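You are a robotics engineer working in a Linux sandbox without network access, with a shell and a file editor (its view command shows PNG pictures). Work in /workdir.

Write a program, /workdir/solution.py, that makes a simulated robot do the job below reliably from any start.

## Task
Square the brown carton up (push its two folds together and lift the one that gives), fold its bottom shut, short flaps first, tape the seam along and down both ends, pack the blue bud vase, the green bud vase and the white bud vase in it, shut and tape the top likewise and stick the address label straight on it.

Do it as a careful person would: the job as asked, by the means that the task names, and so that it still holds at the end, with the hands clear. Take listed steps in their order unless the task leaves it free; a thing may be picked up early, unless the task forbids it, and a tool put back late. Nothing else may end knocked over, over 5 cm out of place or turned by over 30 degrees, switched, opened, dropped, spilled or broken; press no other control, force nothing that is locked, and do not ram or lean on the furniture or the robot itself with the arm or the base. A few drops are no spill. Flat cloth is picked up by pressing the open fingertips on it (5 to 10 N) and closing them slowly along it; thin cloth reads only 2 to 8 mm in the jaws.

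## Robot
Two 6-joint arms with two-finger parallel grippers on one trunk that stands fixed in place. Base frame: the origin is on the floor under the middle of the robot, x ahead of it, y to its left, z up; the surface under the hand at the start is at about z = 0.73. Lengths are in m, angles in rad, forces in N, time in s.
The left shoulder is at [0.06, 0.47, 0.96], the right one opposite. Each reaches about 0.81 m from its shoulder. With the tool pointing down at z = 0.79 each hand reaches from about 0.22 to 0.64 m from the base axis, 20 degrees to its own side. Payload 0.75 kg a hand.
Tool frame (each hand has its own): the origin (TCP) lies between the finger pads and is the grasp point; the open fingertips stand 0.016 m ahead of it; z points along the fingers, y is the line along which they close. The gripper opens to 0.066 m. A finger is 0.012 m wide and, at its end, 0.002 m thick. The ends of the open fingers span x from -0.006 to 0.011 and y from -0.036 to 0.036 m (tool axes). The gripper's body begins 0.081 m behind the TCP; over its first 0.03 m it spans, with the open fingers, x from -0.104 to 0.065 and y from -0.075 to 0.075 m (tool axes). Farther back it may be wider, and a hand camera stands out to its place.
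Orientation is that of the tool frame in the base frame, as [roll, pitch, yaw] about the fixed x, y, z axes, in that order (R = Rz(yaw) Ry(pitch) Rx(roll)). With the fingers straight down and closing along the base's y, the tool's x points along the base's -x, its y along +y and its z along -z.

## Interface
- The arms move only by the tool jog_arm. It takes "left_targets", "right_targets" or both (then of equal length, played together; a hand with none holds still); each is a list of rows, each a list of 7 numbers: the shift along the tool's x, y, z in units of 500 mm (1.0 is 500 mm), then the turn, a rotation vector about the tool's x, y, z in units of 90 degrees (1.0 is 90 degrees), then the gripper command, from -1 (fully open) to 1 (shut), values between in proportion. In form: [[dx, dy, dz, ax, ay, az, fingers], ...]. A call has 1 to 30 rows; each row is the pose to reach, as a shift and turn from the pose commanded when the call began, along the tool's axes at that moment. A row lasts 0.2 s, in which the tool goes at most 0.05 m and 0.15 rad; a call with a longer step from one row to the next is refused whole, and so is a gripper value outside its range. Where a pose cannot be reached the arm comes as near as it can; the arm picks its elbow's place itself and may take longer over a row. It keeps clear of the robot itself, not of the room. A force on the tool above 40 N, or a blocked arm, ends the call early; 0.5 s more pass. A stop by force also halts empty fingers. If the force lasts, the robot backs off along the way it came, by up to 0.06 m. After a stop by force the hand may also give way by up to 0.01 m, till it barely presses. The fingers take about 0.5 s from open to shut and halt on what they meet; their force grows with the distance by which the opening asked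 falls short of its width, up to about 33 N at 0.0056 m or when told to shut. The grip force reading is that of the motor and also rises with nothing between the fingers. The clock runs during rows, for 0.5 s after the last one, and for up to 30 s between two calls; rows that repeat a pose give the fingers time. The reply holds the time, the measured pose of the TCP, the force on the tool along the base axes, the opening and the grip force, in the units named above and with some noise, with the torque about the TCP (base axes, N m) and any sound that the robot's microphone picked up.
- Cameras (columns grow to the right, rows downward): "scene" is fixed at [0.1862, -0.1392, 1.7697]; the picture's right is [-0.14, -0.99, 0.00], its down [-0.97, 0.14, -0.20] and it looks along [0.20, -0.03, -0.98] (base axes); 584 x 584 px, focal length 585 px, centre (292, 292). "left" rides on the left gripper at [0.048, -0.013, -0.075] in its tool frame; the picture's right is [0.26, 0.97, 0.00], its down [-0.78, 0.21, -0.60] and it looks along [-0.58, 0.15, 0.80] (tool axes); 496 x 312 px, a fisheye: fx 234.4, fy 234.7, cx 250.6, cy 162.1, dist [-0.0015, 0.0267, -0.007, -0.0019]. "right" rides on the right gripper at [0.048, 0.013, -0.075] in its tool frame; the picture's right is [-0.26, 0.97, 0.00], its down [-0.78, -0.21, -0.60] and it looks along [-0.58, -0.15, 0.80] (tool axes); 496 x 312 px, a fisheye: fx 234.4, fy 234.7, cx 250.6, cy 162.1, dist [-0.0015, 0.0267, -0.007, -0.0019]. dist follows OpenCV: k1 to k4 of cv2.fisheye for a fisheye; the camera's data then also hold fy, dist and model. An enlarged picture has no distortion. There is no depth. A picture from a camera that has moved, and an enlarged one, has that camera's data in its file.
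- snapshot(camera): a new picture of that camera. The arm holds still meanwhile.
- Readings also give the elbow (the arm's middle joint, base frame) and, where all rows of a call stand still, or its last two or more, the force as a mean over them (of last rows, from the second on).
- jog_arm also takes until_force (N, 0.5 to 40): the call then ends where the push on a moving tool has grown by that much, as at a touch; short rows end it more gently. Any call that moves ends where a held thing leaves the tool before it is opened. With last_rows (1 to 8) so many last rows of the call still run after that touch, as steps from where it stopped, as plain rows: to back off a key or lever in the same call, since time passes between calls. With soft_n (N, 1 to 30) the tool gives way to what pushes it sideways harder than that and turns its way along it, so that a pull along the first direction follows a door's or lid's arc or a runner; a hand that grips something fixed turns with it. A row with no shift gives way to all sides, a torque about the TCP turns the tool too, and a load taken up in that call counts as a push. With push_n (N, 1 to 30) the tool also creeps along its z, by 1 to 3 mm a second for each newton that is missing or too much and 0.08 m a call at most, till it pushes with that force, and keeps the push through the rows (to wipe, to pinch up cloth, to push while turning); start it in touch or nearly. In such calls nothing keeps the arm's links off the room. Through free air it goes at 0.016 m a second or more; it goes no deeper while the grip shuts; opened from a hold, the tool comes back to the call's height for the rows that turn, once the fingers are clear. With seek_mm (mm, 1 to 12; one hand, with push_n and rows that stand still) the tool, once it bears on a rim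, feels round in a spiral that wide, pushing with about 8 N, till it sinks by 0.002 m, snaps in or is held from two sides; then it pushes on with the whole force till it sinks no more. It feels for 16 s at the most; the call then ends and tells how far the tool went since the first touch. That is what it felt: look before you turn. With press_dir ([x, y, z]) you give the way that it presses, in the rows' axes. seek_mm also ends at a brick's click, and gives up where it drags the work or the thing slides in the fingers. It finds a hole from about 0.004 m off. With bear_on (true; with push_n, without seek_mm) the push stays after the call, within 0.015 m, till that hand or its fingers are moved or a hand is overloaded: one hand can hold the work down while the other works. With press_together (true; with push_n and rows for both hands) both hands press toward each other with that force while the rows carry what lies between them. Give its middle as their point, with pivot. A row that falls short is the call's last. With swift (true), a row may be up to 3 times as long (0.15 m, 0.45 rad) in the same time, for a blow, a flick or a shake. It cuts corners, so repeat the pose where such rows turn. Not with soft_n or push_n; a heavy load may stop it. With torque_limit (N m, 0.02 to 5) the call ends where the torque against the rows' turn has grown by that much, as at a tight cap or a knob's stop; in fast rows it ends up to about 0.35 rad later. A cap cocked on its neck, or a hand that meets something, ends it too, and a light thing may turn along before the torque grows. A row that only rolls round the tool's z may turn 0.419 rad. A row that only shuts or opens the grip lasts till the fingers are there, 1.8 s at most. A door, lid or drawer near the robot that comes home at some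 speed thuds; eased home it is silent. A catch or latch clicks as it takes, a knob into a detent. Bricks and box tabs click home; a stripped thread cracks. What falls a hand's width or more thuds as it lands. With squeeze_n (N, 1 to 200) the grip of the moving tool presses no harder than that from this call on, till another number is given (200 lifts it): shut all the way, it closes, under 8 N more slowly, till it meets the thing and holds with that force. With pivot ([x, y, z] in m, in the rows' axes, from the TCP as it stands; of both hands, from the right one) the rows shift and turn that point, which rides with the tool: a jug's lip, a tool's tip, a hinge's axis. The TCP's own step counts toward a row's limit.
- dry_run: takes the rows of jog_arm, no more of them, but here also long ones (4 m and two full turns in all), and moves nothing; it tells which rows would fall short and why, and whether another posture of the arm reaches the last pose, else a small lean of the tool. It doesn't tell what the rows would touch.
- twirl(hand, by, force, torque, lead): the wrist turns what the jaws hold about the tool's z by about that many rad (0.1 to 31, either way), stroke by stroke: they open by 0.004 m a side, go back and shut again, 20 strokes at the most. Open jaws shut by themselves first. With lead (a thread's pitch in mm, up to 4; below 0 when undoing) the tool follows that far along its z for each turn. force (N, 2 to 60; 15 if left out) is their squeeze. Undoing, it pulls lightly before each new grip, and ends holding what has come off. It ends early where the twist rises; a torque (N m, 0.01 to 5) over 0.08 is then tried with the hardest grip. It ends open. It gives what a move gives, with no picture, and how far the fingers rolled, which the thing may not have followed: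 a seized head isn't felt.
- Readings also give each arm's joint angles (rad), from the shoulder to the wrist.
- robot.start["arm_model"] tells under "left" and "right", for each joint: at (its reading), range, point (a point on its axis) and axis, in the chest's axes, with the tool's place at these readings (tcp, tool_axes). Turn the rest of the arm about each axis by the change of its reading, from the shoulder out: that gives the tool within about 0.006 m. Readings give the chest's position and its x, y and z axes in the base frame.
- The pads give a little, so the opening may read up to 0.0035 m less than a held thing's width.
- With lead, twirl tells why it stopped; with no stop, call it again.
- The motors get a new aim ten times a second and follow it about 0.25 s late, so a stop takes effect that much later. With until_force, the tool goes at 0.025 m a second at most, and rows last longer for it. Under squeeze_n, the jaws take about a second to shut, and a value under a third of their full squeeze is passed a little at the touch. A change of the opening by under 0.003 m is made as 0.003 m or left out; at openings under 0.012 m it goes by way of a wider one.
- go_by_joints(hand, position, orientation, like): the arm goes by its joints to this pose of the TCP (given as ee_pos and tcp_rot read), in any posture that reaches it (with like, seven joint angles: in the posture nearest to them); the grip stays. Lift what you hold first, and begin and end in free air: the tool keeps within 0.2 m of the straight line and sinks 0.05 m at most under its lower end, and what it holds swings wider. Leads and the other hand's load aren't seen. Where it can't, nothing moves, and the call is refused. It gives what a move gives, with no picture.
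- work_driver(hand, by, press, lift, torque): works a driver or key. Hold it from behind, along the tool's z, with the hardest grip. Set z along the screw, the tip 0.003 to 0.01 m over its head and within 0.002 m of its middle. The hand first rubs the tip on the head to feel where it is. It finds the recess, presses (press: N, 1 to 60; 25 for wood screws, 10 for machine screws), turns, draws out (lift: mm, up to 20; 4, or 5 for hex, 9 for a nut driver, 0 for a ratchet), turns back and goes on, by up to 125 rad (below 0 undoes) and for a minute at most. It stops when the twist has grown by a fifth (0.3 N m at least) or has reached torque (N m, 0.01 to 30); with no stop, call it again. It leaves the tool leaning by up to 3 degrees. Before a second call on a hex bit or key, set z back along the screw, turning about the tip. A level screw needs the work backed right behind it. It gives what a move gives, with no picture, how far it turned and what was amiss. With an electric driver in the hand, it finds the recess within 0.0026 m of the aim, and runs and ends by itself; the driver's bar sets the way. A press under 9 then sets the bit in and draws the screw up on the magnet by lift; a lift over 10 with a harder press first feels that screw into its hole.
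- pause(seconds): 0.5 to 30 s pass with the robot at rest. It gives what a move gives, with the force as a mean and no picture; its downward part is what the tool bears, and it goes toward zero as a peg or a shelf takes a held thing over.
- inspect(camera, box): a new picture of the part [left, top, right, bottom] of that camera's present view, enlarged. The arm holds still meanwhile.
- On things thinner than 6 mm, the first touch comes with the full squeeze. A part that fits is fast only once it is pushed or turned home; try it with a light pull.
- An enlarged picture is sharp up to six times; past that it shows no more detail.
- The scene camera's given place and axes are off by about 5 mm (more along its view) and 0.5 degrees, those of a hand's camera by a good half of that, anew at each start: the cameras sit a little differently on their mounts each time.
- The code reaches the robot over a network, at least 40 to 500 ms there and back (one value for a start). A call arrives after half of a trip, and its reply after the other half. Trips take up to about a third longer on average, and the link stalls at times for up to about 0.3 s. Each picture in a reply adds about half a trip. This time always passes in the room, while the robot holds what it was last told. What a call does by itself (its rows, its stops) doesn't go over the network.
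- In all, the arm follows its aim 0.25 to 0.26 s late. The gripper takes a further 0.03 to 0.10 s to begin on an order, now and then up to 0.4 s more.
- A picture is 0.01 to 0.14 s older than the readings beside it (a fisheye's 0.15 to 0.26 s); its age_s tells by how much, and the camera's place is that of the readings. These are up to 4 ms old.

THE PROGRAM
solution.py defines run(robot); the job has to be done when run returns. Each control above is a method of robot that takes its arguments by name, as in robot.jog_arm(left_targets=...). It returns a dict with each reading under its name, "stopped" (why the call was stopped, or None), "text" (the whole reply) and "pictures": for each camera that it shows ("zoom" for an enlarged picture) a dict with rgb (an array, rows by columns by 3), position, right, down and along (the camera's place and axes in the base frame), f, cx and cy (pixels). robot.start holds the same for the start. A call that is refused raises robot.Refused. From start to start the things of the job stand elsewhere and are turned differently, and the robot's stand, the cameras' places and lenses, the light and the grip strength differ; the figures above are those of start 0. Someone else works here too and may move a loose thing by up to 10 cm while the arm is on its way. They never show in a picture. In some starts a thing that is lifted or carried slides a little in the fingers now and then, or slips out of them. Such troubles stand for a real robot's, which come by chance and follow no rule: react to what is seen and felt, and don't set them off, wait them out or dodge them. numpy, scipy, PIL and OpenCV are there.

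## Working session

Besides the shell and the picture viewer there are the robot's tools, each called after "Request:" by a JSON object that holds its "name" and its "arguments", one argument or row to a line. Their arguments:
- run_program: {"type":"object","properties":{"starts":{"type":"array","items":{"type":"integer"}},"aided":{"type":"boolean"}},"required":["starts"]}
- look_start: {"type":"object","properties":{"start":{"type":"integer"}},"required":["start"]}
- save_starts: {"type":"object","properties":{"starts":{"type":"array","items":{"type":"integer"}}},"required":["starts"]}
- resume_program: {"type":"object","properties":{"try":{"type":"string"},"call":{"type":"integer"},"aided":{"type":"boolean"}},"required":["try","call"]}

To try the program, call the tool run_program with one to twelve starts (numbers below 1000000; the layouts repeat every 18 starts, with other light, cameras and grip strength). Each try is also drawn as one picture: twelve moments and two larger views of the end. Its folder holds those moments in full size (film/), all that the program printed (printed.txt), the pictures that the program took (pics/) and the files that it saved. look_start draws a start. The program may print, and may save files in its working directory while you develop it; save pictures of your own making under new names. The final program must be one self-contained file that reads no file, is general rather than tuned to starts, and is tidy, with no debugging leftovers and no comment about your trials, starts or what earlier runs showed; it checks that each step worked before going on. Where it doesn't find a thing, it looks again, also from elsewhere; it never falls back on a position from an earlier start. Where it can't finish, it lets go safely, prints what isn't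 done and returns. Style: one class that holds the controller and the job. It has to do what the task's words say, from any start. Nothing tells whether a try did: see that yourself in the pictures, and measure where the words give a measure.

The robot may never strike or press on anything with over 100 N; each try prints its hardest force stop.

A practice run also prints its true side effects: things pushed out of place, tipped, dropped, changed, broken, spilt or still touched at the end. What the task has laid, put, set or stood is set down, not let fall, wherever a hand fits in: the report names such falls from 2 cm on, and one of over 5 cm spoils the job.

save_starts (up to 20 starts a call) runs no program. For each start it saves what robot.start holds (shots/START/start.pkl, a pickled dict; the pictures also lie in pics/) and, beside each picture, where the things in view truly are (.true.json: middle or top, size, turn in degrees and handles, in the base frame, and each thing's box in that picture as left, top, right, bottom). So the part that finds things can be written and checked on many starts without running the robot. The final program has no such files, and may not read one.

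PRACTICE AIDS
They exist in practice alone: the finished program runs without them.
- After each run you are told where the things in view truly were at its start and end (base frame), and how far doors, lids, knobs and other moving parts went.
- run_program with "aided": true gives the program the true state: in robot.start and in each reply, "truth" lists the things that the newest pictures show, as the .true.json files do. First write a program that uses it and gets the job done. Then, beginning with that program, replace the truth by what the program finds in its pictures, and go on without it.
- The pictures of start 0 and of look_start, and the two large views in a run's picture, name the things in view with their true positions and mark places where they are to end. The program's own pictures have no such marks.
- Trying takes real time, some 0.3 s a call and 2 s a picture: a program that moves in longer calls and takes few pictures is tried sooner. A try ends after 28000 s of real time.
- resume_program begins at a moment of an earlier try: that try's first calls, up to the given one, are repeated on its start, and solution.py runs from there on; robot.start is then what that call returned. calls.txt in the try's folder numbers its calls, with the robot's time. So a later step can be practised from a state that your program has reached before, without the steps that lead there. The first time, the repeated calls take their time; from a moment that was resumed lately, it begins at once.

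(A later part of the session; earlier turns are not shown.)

View /workdir/view/a.png

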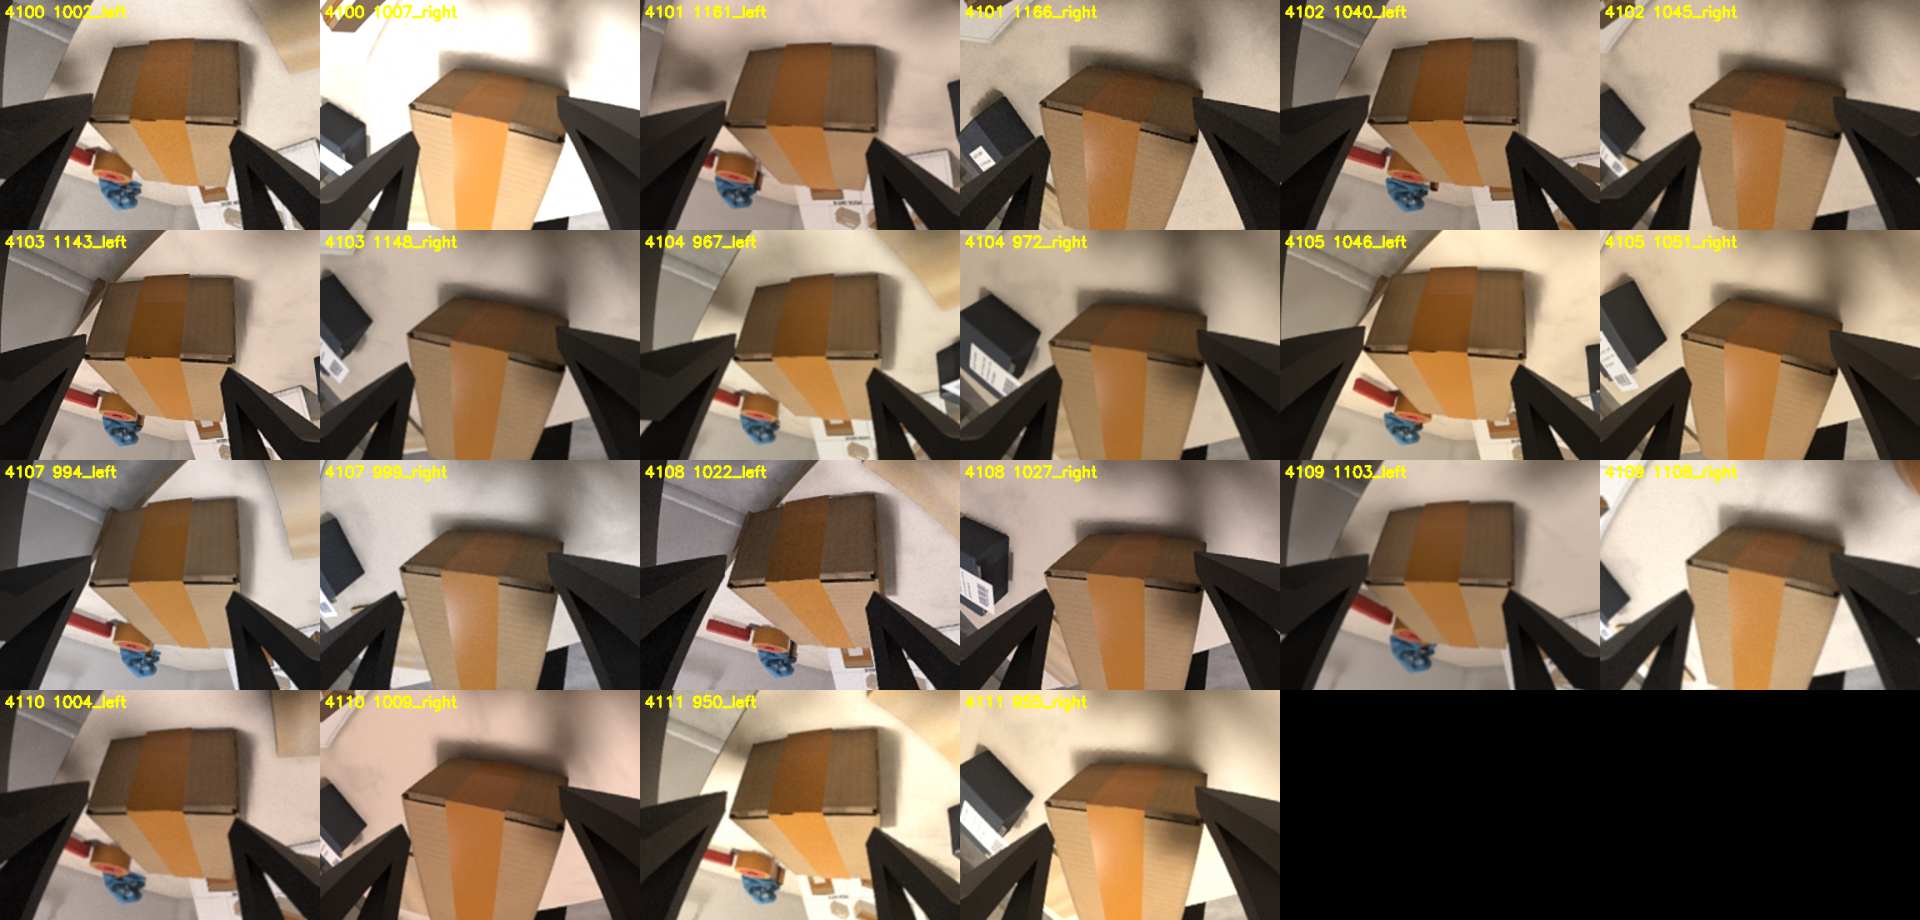

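```bash
cd /workdir; md5sum solution.py runs/173_*/solution.py runs/174_*/solution.py | cut -c1-8 | sort | uniq -c; python3 -m py_compile solution.py && echo compiles; grep -n -E "^(import|from) " solution.py; grep -n -E "open\(|pickle|truth|# dev|imwrite|np\.load|\.save" solution.py; grep -n "^class \|^def run" solution.py; grep -H Trouble runs/173_*/printed.txt runs/174_*/printed.txt | cut -c1-150 | grep -v 4106
```

```text
     13 ea40be37
compiles
6:import itertools
7:import re
8:from collections import namedtuple
9:from contextlib import suppress
10:from functools import partial
12:import cv2
13:import numpy as np
14:from scipy.optimize import least_squares
15:from scipy.spatial.transform import Rotation
1185:class Trouble(Exception):
1201:class Packer:
2639:def run(robot):
runs/173_start4101/printed.txt:Trouble with packing the green vase: the right hand has lost its hold.
runs/173_start4103/printed.txt:Trouble with packing the blue vase: the right hand has lost its hold.
runs/173_start4103/printed.txt:Trouble with packing the green vase: the left hand has lost its hold.
runs/173_start4105/printed.txt:Trouble with sticking the label on: the label has been moved.
runs/174_start4108/printed.txt:Trouble with turning the carton over: an arm fell short of a pose.
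runs/174_start4109/printed.txt:Trouble with packing the blue vase: the blue vase has been moved.
runs/174_start4110/printed.txt:Trouble with packing the green vase: the green vase has been moved.
```

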